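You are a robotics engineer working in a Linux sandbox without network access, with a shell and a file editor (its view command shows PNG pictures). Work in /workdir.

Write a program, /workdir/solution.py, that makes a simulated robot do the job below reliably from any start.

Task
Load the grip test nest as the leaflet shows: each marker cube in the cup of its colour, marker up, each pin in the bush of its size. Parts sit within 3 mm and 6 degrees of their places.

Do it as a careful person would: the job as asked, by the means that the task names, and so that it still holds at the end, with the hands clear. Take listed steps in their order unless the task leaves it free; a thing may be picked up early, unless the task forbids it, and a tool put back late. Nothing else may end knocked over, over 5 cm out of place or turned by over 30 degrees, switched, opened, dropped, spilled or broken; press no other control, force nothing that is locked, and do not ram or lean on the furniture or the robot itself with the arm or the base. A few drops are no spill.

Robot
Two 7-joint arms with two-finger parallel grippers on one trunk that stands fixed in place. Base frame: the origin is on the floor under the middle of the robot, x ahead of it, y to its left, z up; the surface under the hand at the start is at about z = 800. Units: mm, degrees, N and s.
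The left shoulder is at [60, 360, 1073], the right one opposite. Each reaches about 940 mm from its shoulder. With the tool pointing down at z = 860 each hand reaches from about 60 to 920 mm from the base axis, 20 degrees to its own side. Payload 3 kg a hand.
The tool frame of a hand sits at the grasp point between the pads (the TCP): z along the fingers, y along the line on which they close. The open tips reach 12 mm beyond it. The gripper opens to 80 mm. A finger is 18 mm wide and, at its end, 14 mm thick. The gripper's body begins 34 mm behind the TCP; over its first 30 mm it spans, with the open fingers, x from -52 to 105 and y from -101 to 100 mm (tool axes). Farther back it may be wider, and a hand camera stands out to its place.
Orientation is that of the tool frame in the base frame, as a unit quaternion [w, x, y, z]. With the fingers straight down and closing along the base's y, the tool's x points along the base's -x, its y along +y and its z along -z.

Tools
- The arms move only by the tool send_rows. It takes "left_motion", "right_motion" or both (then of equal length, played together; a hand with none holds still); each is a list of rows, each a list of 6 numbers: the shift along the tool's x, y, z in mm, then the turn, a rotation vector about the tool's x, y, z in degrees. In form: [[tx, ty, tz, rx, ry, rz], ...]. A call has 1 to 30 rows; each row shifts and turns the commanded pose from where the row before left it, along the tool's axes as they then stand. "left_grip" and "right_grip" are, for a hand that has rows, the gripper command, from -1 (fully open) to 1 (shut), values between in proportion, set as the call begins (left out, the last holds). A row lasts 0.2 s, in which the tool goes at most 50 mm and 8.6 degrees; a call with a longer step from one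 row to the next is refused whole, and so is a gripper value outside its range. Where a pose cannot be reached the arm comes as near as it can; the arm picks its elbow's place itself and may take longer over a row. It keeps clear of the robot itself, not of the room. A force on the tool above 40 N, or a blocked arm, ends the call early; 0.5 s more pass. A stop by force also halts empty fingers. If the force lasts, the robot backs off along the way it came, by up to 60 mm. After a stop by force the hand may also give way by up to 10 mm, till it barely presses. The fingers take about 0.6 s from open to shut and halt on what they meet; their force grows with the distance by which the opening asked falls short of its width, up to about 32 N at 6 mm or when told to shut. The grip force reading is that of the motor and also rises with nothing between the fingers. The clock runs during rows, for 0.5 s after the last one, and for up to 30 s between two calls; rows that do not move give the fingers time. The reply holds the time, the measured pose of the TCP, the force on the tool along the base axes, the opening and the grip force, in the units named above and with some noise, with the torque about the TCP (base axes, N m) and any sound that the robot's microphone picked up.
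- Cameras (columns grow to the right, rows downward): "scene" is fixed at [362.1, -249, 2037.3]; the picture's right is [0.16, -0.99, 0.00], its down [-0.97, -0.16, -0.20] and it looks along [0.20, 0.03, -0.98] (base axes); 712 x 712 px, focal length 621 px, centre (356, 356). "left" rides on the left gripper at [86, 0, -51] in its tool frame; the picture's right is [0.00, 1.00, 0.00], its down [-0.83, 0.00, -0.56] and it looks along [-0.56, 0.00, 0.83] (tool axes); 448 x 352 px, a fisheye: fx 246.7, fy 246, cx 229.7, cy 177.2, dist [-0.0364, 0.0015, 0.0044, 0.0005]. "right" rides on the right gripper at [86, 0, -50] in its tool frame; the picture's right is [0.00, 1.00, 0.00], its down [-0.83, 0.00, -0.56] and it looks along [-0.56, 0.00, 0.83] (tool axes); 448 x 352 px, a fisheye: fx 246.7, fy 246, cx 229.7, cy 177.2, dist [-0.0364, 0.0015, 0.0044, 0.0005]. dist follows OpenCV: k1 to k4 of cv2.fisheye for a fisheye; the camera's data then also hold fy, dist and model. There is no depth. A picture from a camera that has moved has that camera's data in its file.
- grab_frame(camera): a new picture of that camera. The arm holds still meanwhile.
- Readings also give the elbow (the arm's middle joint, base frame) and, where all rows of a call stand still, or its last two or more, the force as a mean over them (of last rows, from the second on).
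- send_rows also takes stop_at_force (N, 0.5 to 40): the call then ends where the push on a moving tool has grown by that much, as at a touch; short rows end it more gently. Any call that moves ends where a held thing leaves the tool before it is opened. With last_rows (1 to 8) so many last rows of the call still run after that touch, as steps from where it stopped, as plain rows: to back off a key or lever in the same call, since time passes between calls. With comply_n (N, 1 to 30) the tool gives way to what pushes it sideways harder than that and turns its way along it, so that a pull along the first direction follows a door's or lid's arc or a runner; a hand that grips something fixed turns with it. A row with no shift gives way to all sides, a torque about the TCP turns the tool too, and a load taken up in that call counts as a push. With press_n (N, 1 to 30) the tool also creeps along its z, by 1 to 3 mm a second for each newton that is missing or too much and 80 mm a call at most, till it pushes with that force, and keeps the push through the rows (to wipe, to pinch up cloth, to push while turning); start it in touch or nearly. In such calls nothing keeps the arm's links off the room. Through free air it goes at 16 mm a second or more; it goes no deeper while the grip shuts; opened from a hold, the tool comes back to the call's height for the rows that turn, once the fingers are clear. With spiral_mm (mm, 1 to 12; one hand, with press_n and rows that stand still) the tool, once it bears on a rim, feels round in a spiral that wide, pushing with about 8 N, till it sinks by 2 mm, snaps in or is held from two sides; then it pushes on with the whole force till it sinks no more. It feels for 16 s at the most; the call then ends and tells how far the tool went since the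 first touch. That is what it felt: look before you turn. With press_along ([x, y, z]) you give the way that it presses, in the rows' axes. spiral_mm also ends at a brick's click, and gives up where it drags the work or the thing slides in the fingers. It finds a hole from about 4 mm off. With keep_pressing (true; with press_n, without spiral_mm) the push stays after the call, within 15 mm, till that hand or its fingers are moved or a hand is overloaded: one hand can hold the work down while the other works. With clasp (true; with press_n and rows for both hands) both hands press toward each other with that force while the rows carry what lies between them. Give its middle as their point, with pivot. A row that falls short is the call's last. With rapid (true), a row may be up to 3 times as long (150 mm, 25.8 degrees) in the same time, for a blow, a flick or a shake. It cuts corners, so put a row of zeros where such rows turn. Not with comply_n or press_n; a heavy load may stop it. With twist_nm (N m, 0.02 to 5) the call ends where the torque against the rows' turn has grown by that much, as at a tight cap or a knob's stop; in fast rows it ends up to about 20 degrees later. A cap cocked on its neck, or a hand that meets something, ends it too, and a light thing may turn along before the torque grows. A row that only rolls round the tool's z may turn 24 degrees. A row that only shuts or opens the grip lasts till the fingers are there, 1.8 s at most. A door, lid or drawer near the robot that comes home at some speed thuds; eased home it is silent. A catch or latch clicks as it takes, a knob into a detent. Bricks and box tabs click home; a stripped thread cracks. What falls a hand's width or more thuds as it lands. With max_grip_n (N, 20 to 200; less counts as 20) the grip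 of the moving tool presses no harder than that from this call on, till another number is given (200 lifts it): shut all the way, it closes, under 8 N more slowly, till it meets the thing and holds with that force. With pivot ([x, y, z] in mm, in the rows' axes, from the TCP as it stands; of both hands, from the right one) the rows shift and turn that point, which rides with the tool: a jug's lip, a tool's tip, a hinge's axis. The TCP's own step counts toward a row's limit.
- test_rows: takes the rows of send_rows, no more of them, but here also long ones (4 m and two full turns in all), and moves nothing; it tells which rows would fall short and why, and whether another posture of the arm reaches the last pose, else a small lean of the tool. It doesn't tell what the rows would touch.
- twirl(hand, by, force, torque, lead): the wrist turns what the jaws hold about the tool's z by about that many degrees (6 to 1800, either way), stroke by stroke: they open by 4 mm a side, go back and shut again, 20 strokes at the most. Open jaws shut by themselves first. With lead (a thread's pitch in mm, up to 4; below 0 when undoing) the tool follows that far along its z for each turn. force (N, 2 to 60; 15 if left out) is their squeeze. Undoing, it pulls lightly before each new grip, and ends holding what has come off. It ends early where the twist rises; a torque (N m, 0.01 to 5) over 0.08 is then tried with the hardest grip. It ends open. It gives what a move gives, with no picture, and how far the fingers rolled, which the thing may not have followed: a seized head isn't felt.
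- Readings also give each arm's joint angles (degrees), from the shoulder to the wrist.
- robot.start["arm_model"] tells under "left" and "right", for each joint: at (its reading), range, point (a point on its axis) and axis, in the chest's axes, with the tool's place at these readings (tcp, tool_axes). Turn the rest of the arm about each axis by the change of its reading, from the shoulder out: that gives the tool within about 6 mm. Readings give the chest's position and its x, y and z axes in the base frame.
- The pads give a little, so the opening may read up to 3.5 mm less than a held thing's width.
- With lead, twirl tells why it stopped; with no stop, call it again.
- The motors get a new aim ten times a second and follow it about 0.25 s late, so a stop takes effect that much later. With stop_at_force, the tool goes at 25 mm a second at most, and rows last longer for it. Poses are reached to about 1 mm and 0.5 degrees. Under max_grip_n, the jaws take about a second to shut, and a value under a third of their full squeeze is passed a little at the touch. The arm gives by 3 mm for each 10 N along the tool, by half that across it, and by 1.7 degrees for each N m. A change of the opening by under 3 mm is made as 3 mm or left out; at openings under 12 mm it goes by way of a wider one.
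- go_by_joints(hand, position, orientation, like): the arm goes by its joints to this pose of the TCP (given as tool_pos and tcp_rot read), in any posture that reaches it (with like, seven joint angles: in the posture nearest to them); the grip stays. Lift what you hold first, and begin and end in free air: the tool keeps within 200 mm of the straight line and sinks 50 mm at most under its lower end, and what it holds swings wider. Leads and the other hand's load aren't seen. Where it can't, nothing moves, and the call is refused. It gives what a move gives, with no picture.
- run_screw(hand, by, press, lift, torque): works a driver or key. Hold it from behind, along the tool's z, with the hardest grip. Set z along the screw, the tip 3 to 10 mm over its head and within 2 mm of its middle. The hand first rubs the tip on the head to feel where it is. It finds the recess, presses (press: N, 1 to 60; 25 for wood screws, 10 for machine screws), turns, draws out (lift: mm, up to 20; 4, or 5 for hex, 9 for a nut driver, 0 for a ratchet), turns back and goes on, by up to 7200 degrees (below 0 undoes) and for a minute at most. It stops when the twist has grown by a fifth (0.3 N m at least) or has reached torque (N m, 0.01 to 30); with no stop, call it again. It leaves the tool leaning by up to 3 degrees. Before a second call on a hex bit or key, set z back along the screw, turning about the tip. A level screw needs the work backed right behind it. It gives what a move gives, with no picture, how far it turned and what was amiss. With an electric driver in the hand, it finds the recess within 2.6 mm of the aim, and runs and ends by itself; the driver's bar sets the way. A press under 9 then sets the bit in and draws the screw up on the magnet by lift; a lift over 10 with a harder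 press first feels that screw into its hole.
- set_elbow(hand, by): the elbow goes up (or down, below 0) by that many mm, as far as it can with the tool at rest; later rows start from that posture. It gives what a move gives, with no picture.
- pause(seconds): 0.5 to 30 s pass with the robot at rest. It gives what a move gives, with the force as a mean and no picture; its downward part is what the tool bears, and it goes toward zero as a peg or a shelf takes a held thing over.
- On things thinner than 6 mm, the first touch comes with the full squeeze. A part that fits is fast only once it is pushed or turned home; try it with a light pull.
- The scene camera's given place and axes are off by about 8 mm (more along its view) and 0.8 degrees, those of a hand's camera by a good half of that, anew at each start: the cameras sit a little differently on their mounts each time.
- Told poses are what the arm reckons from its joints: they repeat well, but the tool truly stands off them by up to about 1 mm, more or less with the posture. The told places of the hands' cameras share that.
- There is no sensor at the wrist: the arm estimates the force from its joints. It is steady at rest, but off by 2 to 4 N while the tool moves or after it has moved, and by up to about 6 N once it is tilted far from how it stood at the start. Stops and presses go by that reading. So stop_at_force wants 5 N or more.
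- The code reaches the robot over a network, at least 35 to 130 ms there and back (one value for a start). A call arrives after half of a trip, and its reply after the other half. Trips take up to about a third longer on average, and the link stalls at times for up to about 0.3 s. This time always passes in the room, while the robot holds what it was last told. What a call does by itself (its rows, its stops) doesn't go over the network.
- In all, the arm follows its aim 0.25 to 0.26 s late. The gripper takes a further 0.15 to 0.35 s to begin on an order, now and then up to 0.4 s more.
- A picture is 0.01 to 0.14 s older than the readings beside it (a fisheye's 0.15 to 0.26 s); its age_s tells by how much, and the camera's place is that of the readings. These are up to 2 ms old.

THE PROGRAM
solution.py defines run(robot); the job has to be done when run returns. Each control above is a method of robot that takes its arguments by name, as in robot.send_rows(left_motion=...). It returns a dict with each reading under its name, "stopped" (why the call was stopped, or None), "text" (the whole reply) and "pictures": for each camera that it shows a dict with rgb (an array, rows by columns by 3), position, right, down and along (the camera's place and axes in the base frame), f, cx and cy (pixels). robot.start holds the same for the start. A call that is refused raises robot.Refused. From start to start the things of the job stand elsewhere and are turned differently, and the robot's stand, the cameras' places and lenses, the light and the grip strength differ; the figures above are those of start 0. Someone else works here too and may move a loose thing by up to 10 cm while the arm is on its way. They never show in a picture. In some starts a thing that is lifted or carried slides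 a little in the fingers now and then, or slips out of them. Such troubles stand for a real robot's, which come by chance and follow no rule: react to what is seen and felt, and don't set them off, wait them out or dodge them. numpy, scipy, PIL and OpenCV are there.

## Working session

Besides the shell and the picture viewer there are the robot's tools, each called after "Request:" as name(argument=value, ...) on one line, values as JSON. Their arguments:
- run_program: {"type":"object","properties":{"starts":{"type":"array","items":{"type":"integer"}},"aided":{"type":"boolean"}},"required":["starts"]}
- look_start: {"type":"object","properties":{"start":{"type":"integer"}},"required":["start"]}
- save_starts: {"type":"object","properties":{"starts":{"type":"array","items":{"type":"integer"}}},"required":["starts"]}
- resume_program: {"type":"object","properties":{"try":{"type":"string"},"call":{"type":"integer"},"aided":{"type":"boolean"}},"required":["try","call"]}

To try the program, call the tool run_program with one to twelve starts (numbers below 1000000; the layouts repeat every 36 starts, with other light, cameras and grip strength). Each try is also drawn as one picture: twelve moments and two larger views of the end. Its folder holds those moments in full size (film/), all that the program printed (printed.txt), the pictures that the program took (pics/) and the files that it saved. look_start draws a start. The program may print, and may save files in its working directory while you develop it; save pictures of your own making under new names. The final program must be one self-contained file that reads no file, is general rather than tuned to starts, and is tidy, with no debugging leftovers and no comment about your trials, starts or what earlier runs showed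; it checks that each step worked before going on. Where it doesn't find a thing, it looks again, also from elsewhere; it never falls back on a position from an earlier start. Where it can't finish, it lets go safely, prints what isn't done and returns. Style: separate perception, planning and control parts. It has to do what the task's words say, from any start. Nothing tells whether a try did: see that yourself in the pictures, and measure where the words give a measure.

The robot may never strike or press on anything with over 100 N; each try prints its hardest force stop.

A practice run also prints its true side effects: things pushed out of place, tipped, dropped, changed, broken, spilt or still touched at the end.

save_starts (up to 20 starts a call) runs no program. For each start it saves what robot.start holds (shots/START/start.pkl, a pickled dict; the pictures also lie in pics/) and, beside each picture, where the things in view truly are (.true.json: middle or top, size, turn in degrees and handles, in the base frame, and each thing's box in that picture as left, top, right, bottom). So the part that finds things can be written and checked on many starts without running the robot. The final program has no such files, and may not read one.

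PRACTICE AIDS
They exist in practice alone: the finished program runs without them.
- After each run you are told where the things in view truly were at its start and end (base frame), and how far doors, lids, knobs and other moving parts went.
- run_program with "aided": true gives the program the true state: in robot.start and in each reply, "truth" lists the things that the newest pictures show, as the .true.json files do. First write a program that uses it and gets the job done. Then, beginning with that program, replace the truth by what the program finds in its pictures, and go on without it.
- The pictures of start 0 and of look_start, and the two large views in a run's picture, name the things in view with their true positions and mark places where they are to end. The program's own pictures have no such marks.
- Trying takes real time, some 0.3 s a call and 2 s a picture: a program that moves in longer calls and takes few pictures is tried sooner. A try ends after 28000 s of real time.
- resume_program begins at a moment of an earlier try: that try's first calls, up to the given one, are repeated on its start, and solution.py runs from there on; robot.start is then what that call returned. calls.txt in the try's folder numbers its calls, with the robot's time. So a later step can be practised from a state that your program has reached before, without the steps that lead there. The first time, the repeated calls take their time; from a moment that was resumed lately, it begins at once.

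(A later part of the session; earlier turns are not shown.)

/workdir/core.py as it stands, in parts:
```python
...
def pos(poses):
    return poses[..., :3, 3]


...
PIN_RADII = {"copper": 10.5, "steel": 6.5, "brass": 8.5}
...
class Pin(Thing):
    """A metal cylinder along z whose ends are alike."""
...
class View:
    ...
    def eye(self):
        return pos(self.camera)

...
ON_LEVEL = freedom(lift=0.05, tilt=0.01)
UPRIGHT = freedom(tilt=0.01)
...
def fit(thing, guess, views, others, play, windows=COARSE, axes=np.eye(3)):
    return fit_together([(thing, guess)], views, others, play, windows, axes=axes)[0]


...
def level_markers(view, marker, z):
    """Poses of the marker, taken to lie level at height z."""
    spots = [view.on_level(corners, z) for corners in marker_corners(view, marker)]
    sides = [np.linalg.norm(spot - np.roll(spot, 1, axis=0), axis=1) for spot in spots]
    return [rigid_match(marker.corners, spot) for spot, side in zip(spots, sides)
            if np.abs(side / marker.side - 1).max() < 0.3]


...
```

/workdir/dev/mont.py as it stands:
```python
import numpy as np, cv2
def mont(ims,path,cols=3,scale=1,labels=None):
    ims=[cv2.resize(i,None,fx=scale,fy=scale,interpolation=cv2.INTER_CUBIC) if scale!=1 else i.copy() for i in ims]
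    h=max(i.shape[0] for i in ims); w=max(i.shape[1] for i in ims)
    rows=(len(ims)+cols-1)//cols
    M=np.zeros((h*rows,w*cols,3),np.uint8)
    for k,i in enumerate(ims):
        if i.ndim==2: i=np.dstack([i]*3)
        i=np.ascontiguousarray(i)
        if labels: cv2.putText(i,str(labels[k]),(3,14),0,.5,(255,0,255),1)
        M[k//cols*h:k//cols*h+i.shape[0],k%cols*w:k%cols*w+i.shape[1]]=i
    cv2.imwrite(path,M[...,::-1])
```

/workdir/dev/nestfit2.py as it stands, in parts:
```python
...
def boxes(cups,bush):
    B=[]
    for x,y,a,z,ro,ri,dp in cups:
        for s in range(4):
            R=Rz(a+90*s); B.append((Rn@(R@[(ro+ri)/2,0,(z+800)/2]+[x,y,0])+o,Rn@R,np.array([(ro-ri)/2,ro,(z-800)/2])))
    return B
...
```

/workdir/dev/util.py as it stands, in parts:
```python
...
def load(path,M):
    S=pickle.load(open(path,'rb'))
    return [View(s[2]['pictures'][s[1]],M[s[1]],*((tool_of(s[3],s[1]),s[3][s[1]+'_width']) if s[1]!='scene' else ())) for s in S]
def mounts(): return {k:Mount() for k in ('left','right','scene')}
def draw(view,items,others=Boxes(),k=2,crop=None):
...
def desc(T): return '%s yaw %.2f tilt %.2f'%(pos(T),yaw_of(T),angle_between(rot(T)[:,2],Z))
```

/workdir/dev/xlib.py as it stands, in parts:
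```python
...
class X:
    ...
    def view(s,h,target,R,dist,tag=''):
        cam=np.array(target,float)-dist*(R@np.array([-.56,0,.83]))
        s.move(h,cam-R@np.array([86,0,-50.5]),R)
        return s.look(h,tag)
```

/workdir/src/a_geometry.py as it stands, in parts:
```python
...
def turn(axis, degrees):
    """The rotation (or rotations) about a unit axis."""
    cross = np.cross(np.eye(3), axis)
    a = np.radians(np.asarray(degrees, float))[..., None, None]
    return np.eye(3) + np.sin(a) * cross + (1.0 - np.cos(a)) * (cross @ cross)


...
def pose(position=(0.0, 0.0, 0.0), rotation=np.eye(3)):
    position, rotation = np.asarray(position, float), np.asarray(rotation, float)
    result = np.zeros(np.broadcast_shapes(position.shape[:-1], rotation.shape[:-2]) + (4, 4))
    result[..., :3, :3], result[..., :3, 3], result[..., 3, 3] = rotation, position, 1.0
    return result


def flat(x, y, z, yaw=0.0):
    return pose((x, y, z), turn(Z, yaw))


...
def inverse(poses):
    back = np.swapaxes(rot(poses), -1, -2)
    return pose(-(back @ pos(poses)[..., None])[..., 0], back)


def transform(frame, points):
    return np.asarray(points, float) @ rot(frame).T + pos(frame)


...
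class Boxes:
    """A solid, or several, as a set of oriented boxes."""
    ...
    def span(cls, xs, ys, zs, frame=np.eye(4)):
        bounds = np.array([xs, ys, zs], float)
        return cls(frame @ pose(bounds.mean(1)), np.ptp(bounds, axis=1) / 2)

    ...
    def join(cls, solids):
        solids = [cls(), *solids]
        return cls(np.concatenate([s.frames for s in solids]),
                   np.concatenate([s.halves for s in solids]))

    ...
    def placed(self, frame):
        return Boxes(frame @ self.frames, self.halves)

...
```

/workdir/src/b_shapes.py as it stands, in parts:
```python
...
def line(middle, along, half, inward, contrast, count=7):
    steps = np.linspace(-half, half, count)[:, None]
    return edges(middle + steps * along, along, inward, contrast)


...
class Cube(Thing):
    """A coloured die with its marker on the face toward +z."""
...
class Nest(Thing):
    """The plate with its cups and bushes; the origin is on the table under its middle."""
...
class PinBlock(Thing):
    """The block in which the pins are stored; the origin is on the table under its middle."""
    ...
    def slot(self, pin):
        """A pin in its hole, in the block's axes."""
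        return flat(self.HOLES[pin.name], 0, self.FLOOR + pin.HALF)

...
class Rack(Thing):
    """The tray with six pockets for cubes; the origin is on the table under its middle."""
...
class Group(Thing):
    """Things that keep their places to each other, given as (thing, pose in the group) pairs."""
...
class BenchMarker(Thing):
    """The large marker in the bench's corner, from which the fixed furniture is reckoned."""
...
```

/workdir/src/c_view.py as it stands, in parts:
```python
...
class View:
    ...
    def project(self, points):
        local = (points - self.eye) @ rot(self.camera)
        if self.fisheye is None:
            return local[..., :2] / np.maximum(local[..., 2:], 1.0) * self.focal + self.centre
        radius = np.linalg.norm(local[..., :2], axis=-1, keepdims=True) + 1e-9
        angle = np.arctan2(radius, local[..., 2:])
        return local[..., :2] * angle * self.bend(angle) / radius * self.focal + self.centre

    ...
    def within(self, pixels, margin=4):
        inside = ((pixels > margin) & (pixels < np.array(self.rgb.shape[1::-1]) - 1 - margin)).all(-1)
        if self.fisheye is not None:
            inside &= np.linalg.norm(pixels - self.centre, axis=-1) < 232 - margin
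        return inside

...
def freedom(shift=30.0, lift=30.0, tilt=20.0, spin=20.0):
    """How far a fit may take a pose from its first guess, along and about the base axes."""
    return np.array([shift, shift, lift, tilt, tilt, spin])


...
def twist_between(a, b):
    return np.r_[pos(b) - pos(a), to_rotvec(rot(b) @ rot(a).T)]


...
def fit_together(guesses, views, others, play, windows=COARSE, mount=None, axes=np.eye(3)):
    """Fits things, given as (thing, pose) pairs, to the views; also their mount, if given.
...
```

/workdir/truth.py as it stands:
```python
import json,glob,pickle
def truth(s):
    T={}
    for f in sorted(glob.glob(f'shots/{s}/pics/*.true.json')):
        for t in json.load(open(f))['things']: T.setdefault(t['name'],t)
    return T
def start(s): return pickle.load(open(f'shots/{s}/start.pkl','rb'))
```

View /workdir/v/a.png

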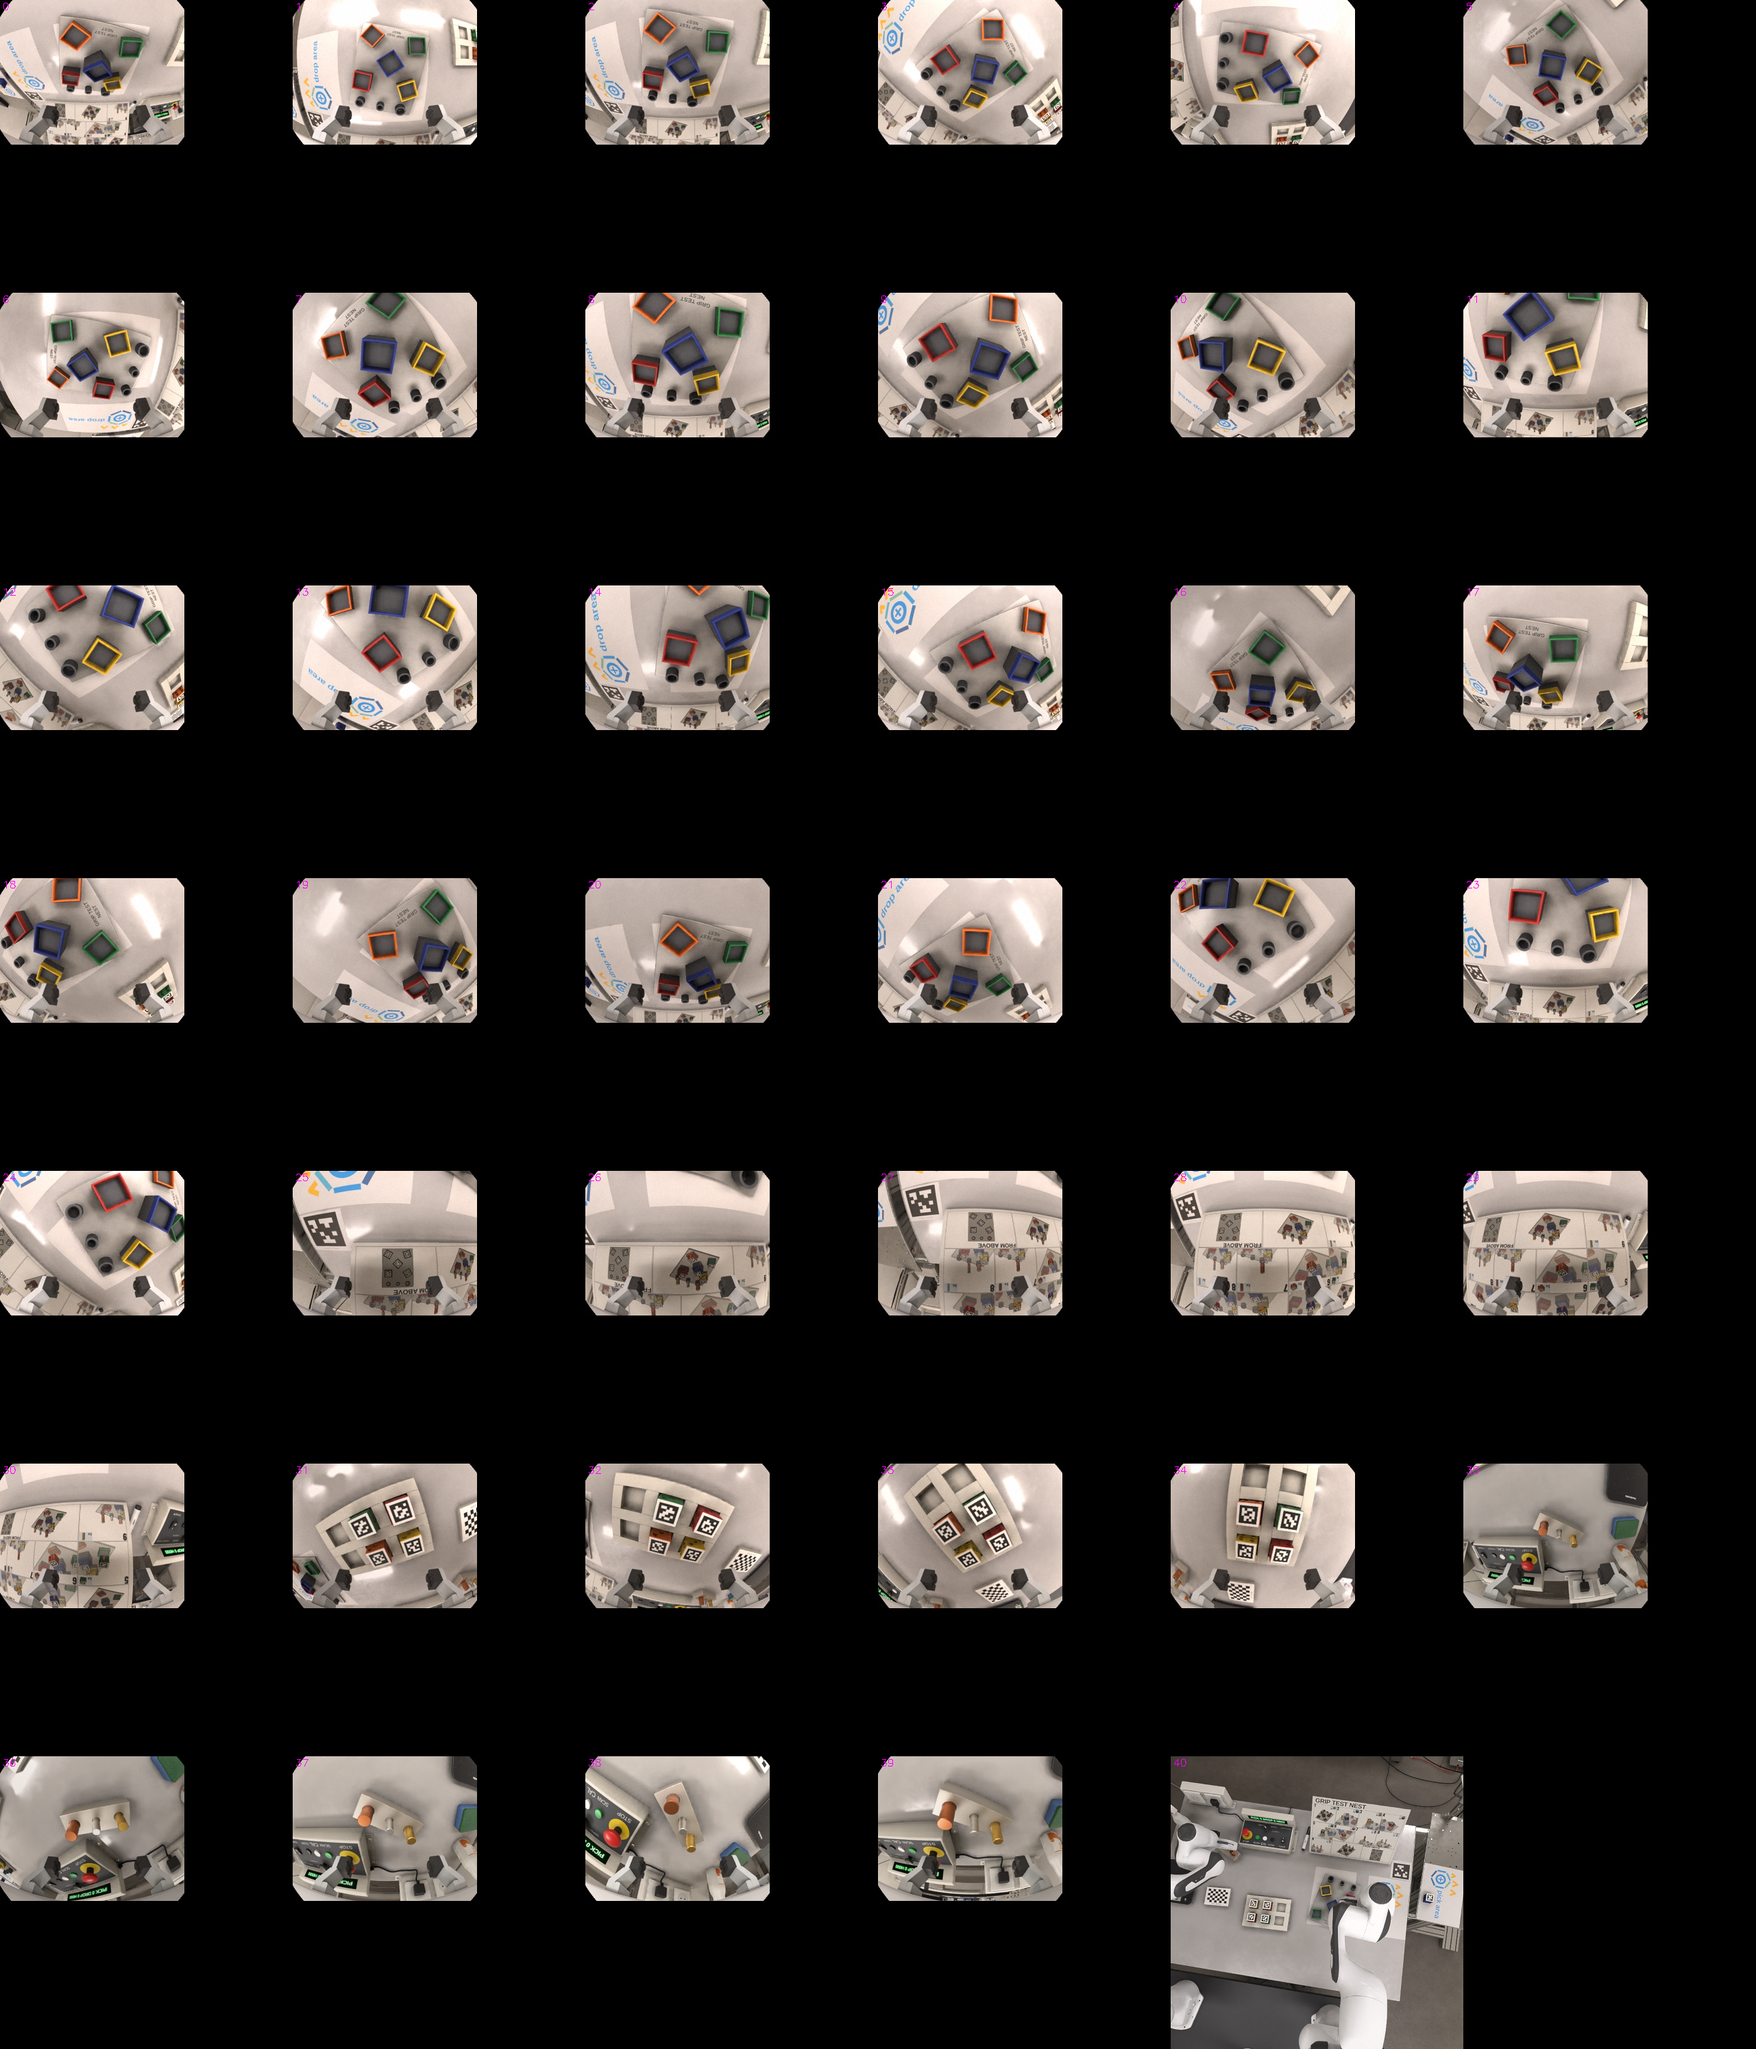

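```bash
cd /workdir && cat >> dev/util.py <<'E'
def wire(im,view,boxes,k,col=(0,255,0)):
    for F,h in zip(boxes.frames,boxes.halves):
        for ax in range(3):
            i,j=[a for a in range(3) if a!=ax]
            for si in (1,-1):
                for sj in (1,-1):
                    P=np.zeros((30,3)); P[:,ax]=np.linspace(-h[ax],h[ax],30); P[:,i]=si*h[i]; P[:,j]=sj*h[j]
                    q=view.project(transform(F,P)); ok=view.within(q,0)
                    q=((q+.5)*k-.5).round().astype(int)
                    for a in range(29):
                        if ok[a] and ok[a+1]: cv2.line(im,tuple(q[a].tolist()),tuple(q[a+1].tolist()),col,1)
    return im
def big(view,k): return cv2.resize(view.rgb,None,fx=k,fy=k,interpolation=cv2.INTER_CUBIC)
E
cat > dev/furn.py <<'E'
from util import *
M=mounts(); M['right'].offset=pickle.load(open('dev/m0.pkl','rb'))
V=load('runs/004_start0/shots.pkl',M)
T=truth(0)
n=Nest(); n.pose=fit(n,flat(617,-294,800,-102),V[:7],Boxes(),ON_LEVEL).pose; print(desc(n.pose))
b=BenchMarker(); g=level_markers(V[27],b.marker,800)[0]
f=fit(b,g,[V[25],V[27],V[28]],Boxes(),UPRIGHT); print('bench',desc(f.pose),f.share); b.pose=f.pose
cubes=[Cube(c) for c in ('yellow','red','green','orange')]
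for c in cubes:
    c.pose=fit(c,level_markers(V[31],c.marker,846)[0]@pose(-19*Z),V[31:35],Boxes(),UPRIGHT).pose; print(c.name,desc(c.pose))
r=Rack(); f=fit(r,flat(513,26,800,-88),V[31:35],Boxes.join(c.solid.placed(c.pose) for c in cubes),UPRIGHT); print('rack',desc(f.pose),f.share); r.pose=f.pose
for c in cubes: print(desc(inverse(r.pose)@c.pose))
bl=PinBlock(); pins=[Pin(k) for k in PIN_RADII]; G=Group([(bl,np.eye(4))]+[(p,bl.slot(p)) for p in pins])
f=fit_together([(G,flat(799,286,800,-118))],V[35:40],Boxes(),ON_LEVEL,mount=M['left'])[0]; print('block',desc(f.pose),f.share,twist_between(np.eye(4),M['left'].offset)); G.pose=f.pose
s=V[40]; seen=level_markers(s,b.marker,800)[0]; print('scene bench',desc(seen))
M['scene'].offset=inverse(s.told)@pose(pos(b.pose)-pos(seen))@s.told
fs=fit_together([(t,t.pose) for t in [b,n,*cubes]],[s],Boxes(),freedom(.1,.1,.01,.01),mount=M['scene']); print([round(f.share,2) for f in fs],twist_between(np.eye(4),M['scene'].offset))
pickle.dump({k:m.offset for k,m in M.items()},open('dev/m4.pkl','wb'))
ims=[draw(V[32],[(r,r.pose)]+[(c,c.pose) for c in cubes]),draw(V[37],[(G,G.pose)])]
mont(ims,'v/a.png',2)
E
python3 dev/furn.py
```

```text
[ 617.07 -294.24  800.19] yaw -102.33 tilt 0.03
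bench [ 834.87 -605.9   799.97] yaw -89.96 tilt 0.00 0.7794117647058824
yellow [544.12  92.24 827.06] yaw -88.49 tilt 0.00
red [478.02  89.72 827.17] yaw -88.70 tilt 0.00
green [480.63  23.7  827.37] yaw -87.47 tilt 0.00
orange [546.7   26.23 827.12] yaw -87.77 tilt 0.00
rack [513.52  24.88 799.46] yaw -87.76 tilt 0.00 0.9816053036879974
[-66.11  33.21  27.6 ] yaw -0.73 tilt 0.00
[-66.18 -32.94  27.72] yaw -0.94 tilt 0.00
[ -0.1  -32.91  27.91] yaw 0.29 tilt 0.00
[-0.05 33.2  27.66] yaw -0.01 tilt 0.00
block [798.41 284.57 800.  ] yaw -117.32 tilt 0.00 0.699855564997114 [-3.31  5.19  2.14  0.38  0.02  0.13]
scene bench [ 844.58 -601.29  800.  ] yaw -89.57 tilt 0.00
[np.float64(1.0), np.float64(0.67), np.float64(0.95), np.float64(0.96), np.float64(0.94), np.float64(0.93)] [  0.89   6.99 -10.59  -0.11  -0.06   0.32]
```

View /workdir/v/a.png

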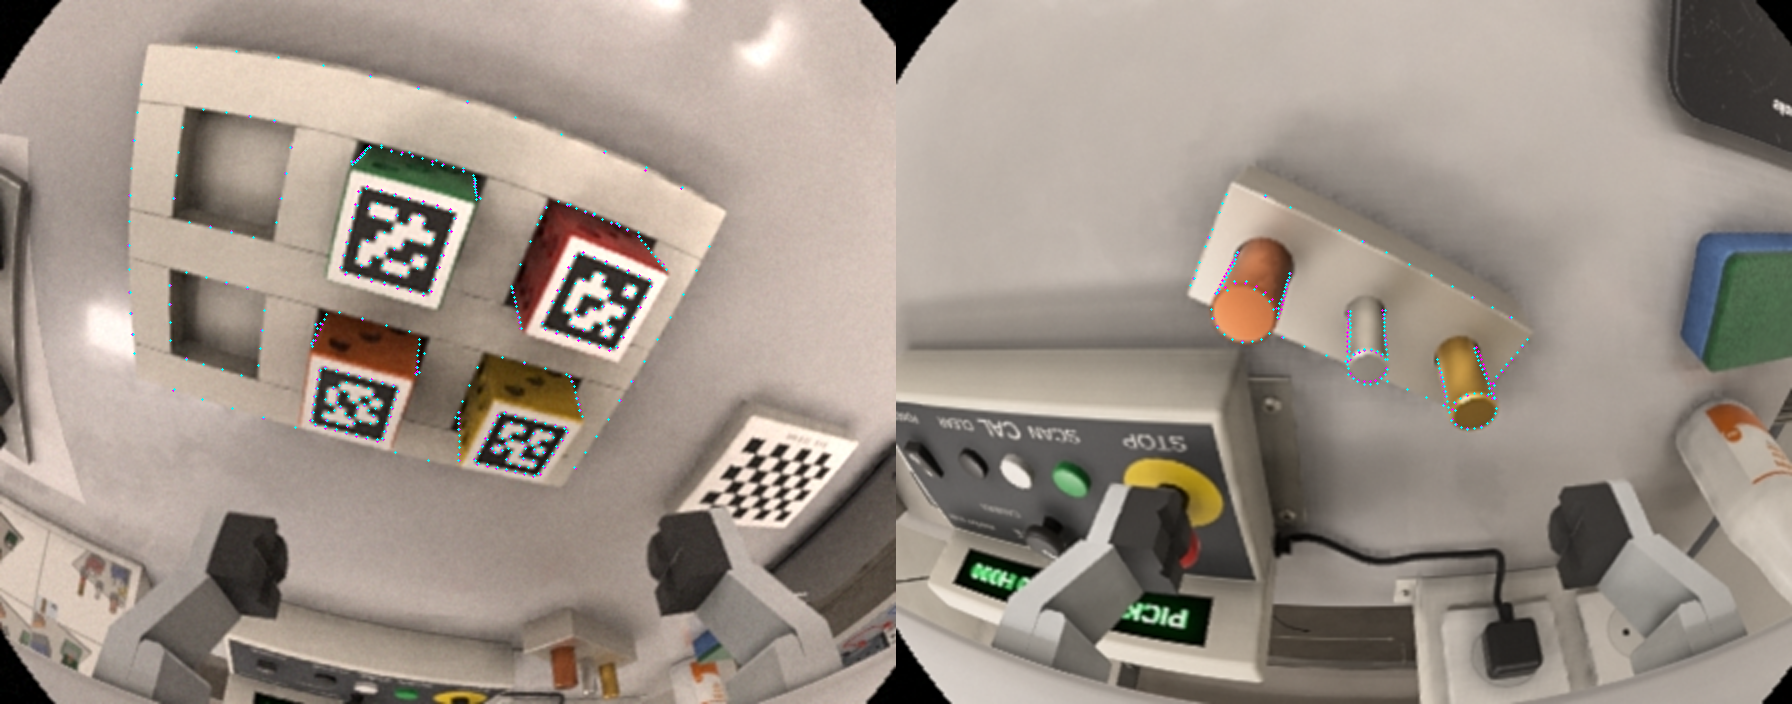

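```bash
cd /workdir && cat > dev/furn2.py <<'E'
from util import *
M=mounts()
for k,o in pickle.load(open('dev/m4.pkl','rb')).items(): M[k].offset=o
V=load('runs/004_start0/shots.pkl',M)
B=Boxes.join([
 Boxes.span((205,1090),(-662,587),(790,800)),
 Boxes.span((0,12),(-547,-127),(0,297),pose((822,0,800),turn(Y,27))),
 Boxes.span((832,985),(-30,239),(800,850)),
 Boxes.span((865,905),(175,215),(800,880)),
 Boxes.span((950,990),(-30,239),(800,925)),
 Boxes.span((-60,60),(-45,45),(0,15),flat(555,285,800,-86)),
 Boxes.span((490,710),(405,575),(800,821)),
 Boxes.span((755,825),(450,550),(800,832)),
 Boxes.span((855,925),(475,545),(800,1050)),
 Boxes.span((1010,1090),(330,580),(800,900)),
 Boxes.span((600,1100),(-1000,-710),(790,800)),
])
mont([wire(big(V[40],2),V[40],B,2)[100:1300]],'v/a.png',1)
mont([wire(big(V[i],2),V[i],B,2) for i in (35,38,30,4)],'v/b.png',2)
E
python3 dev/furn2.py
```

```text
(no output)
```

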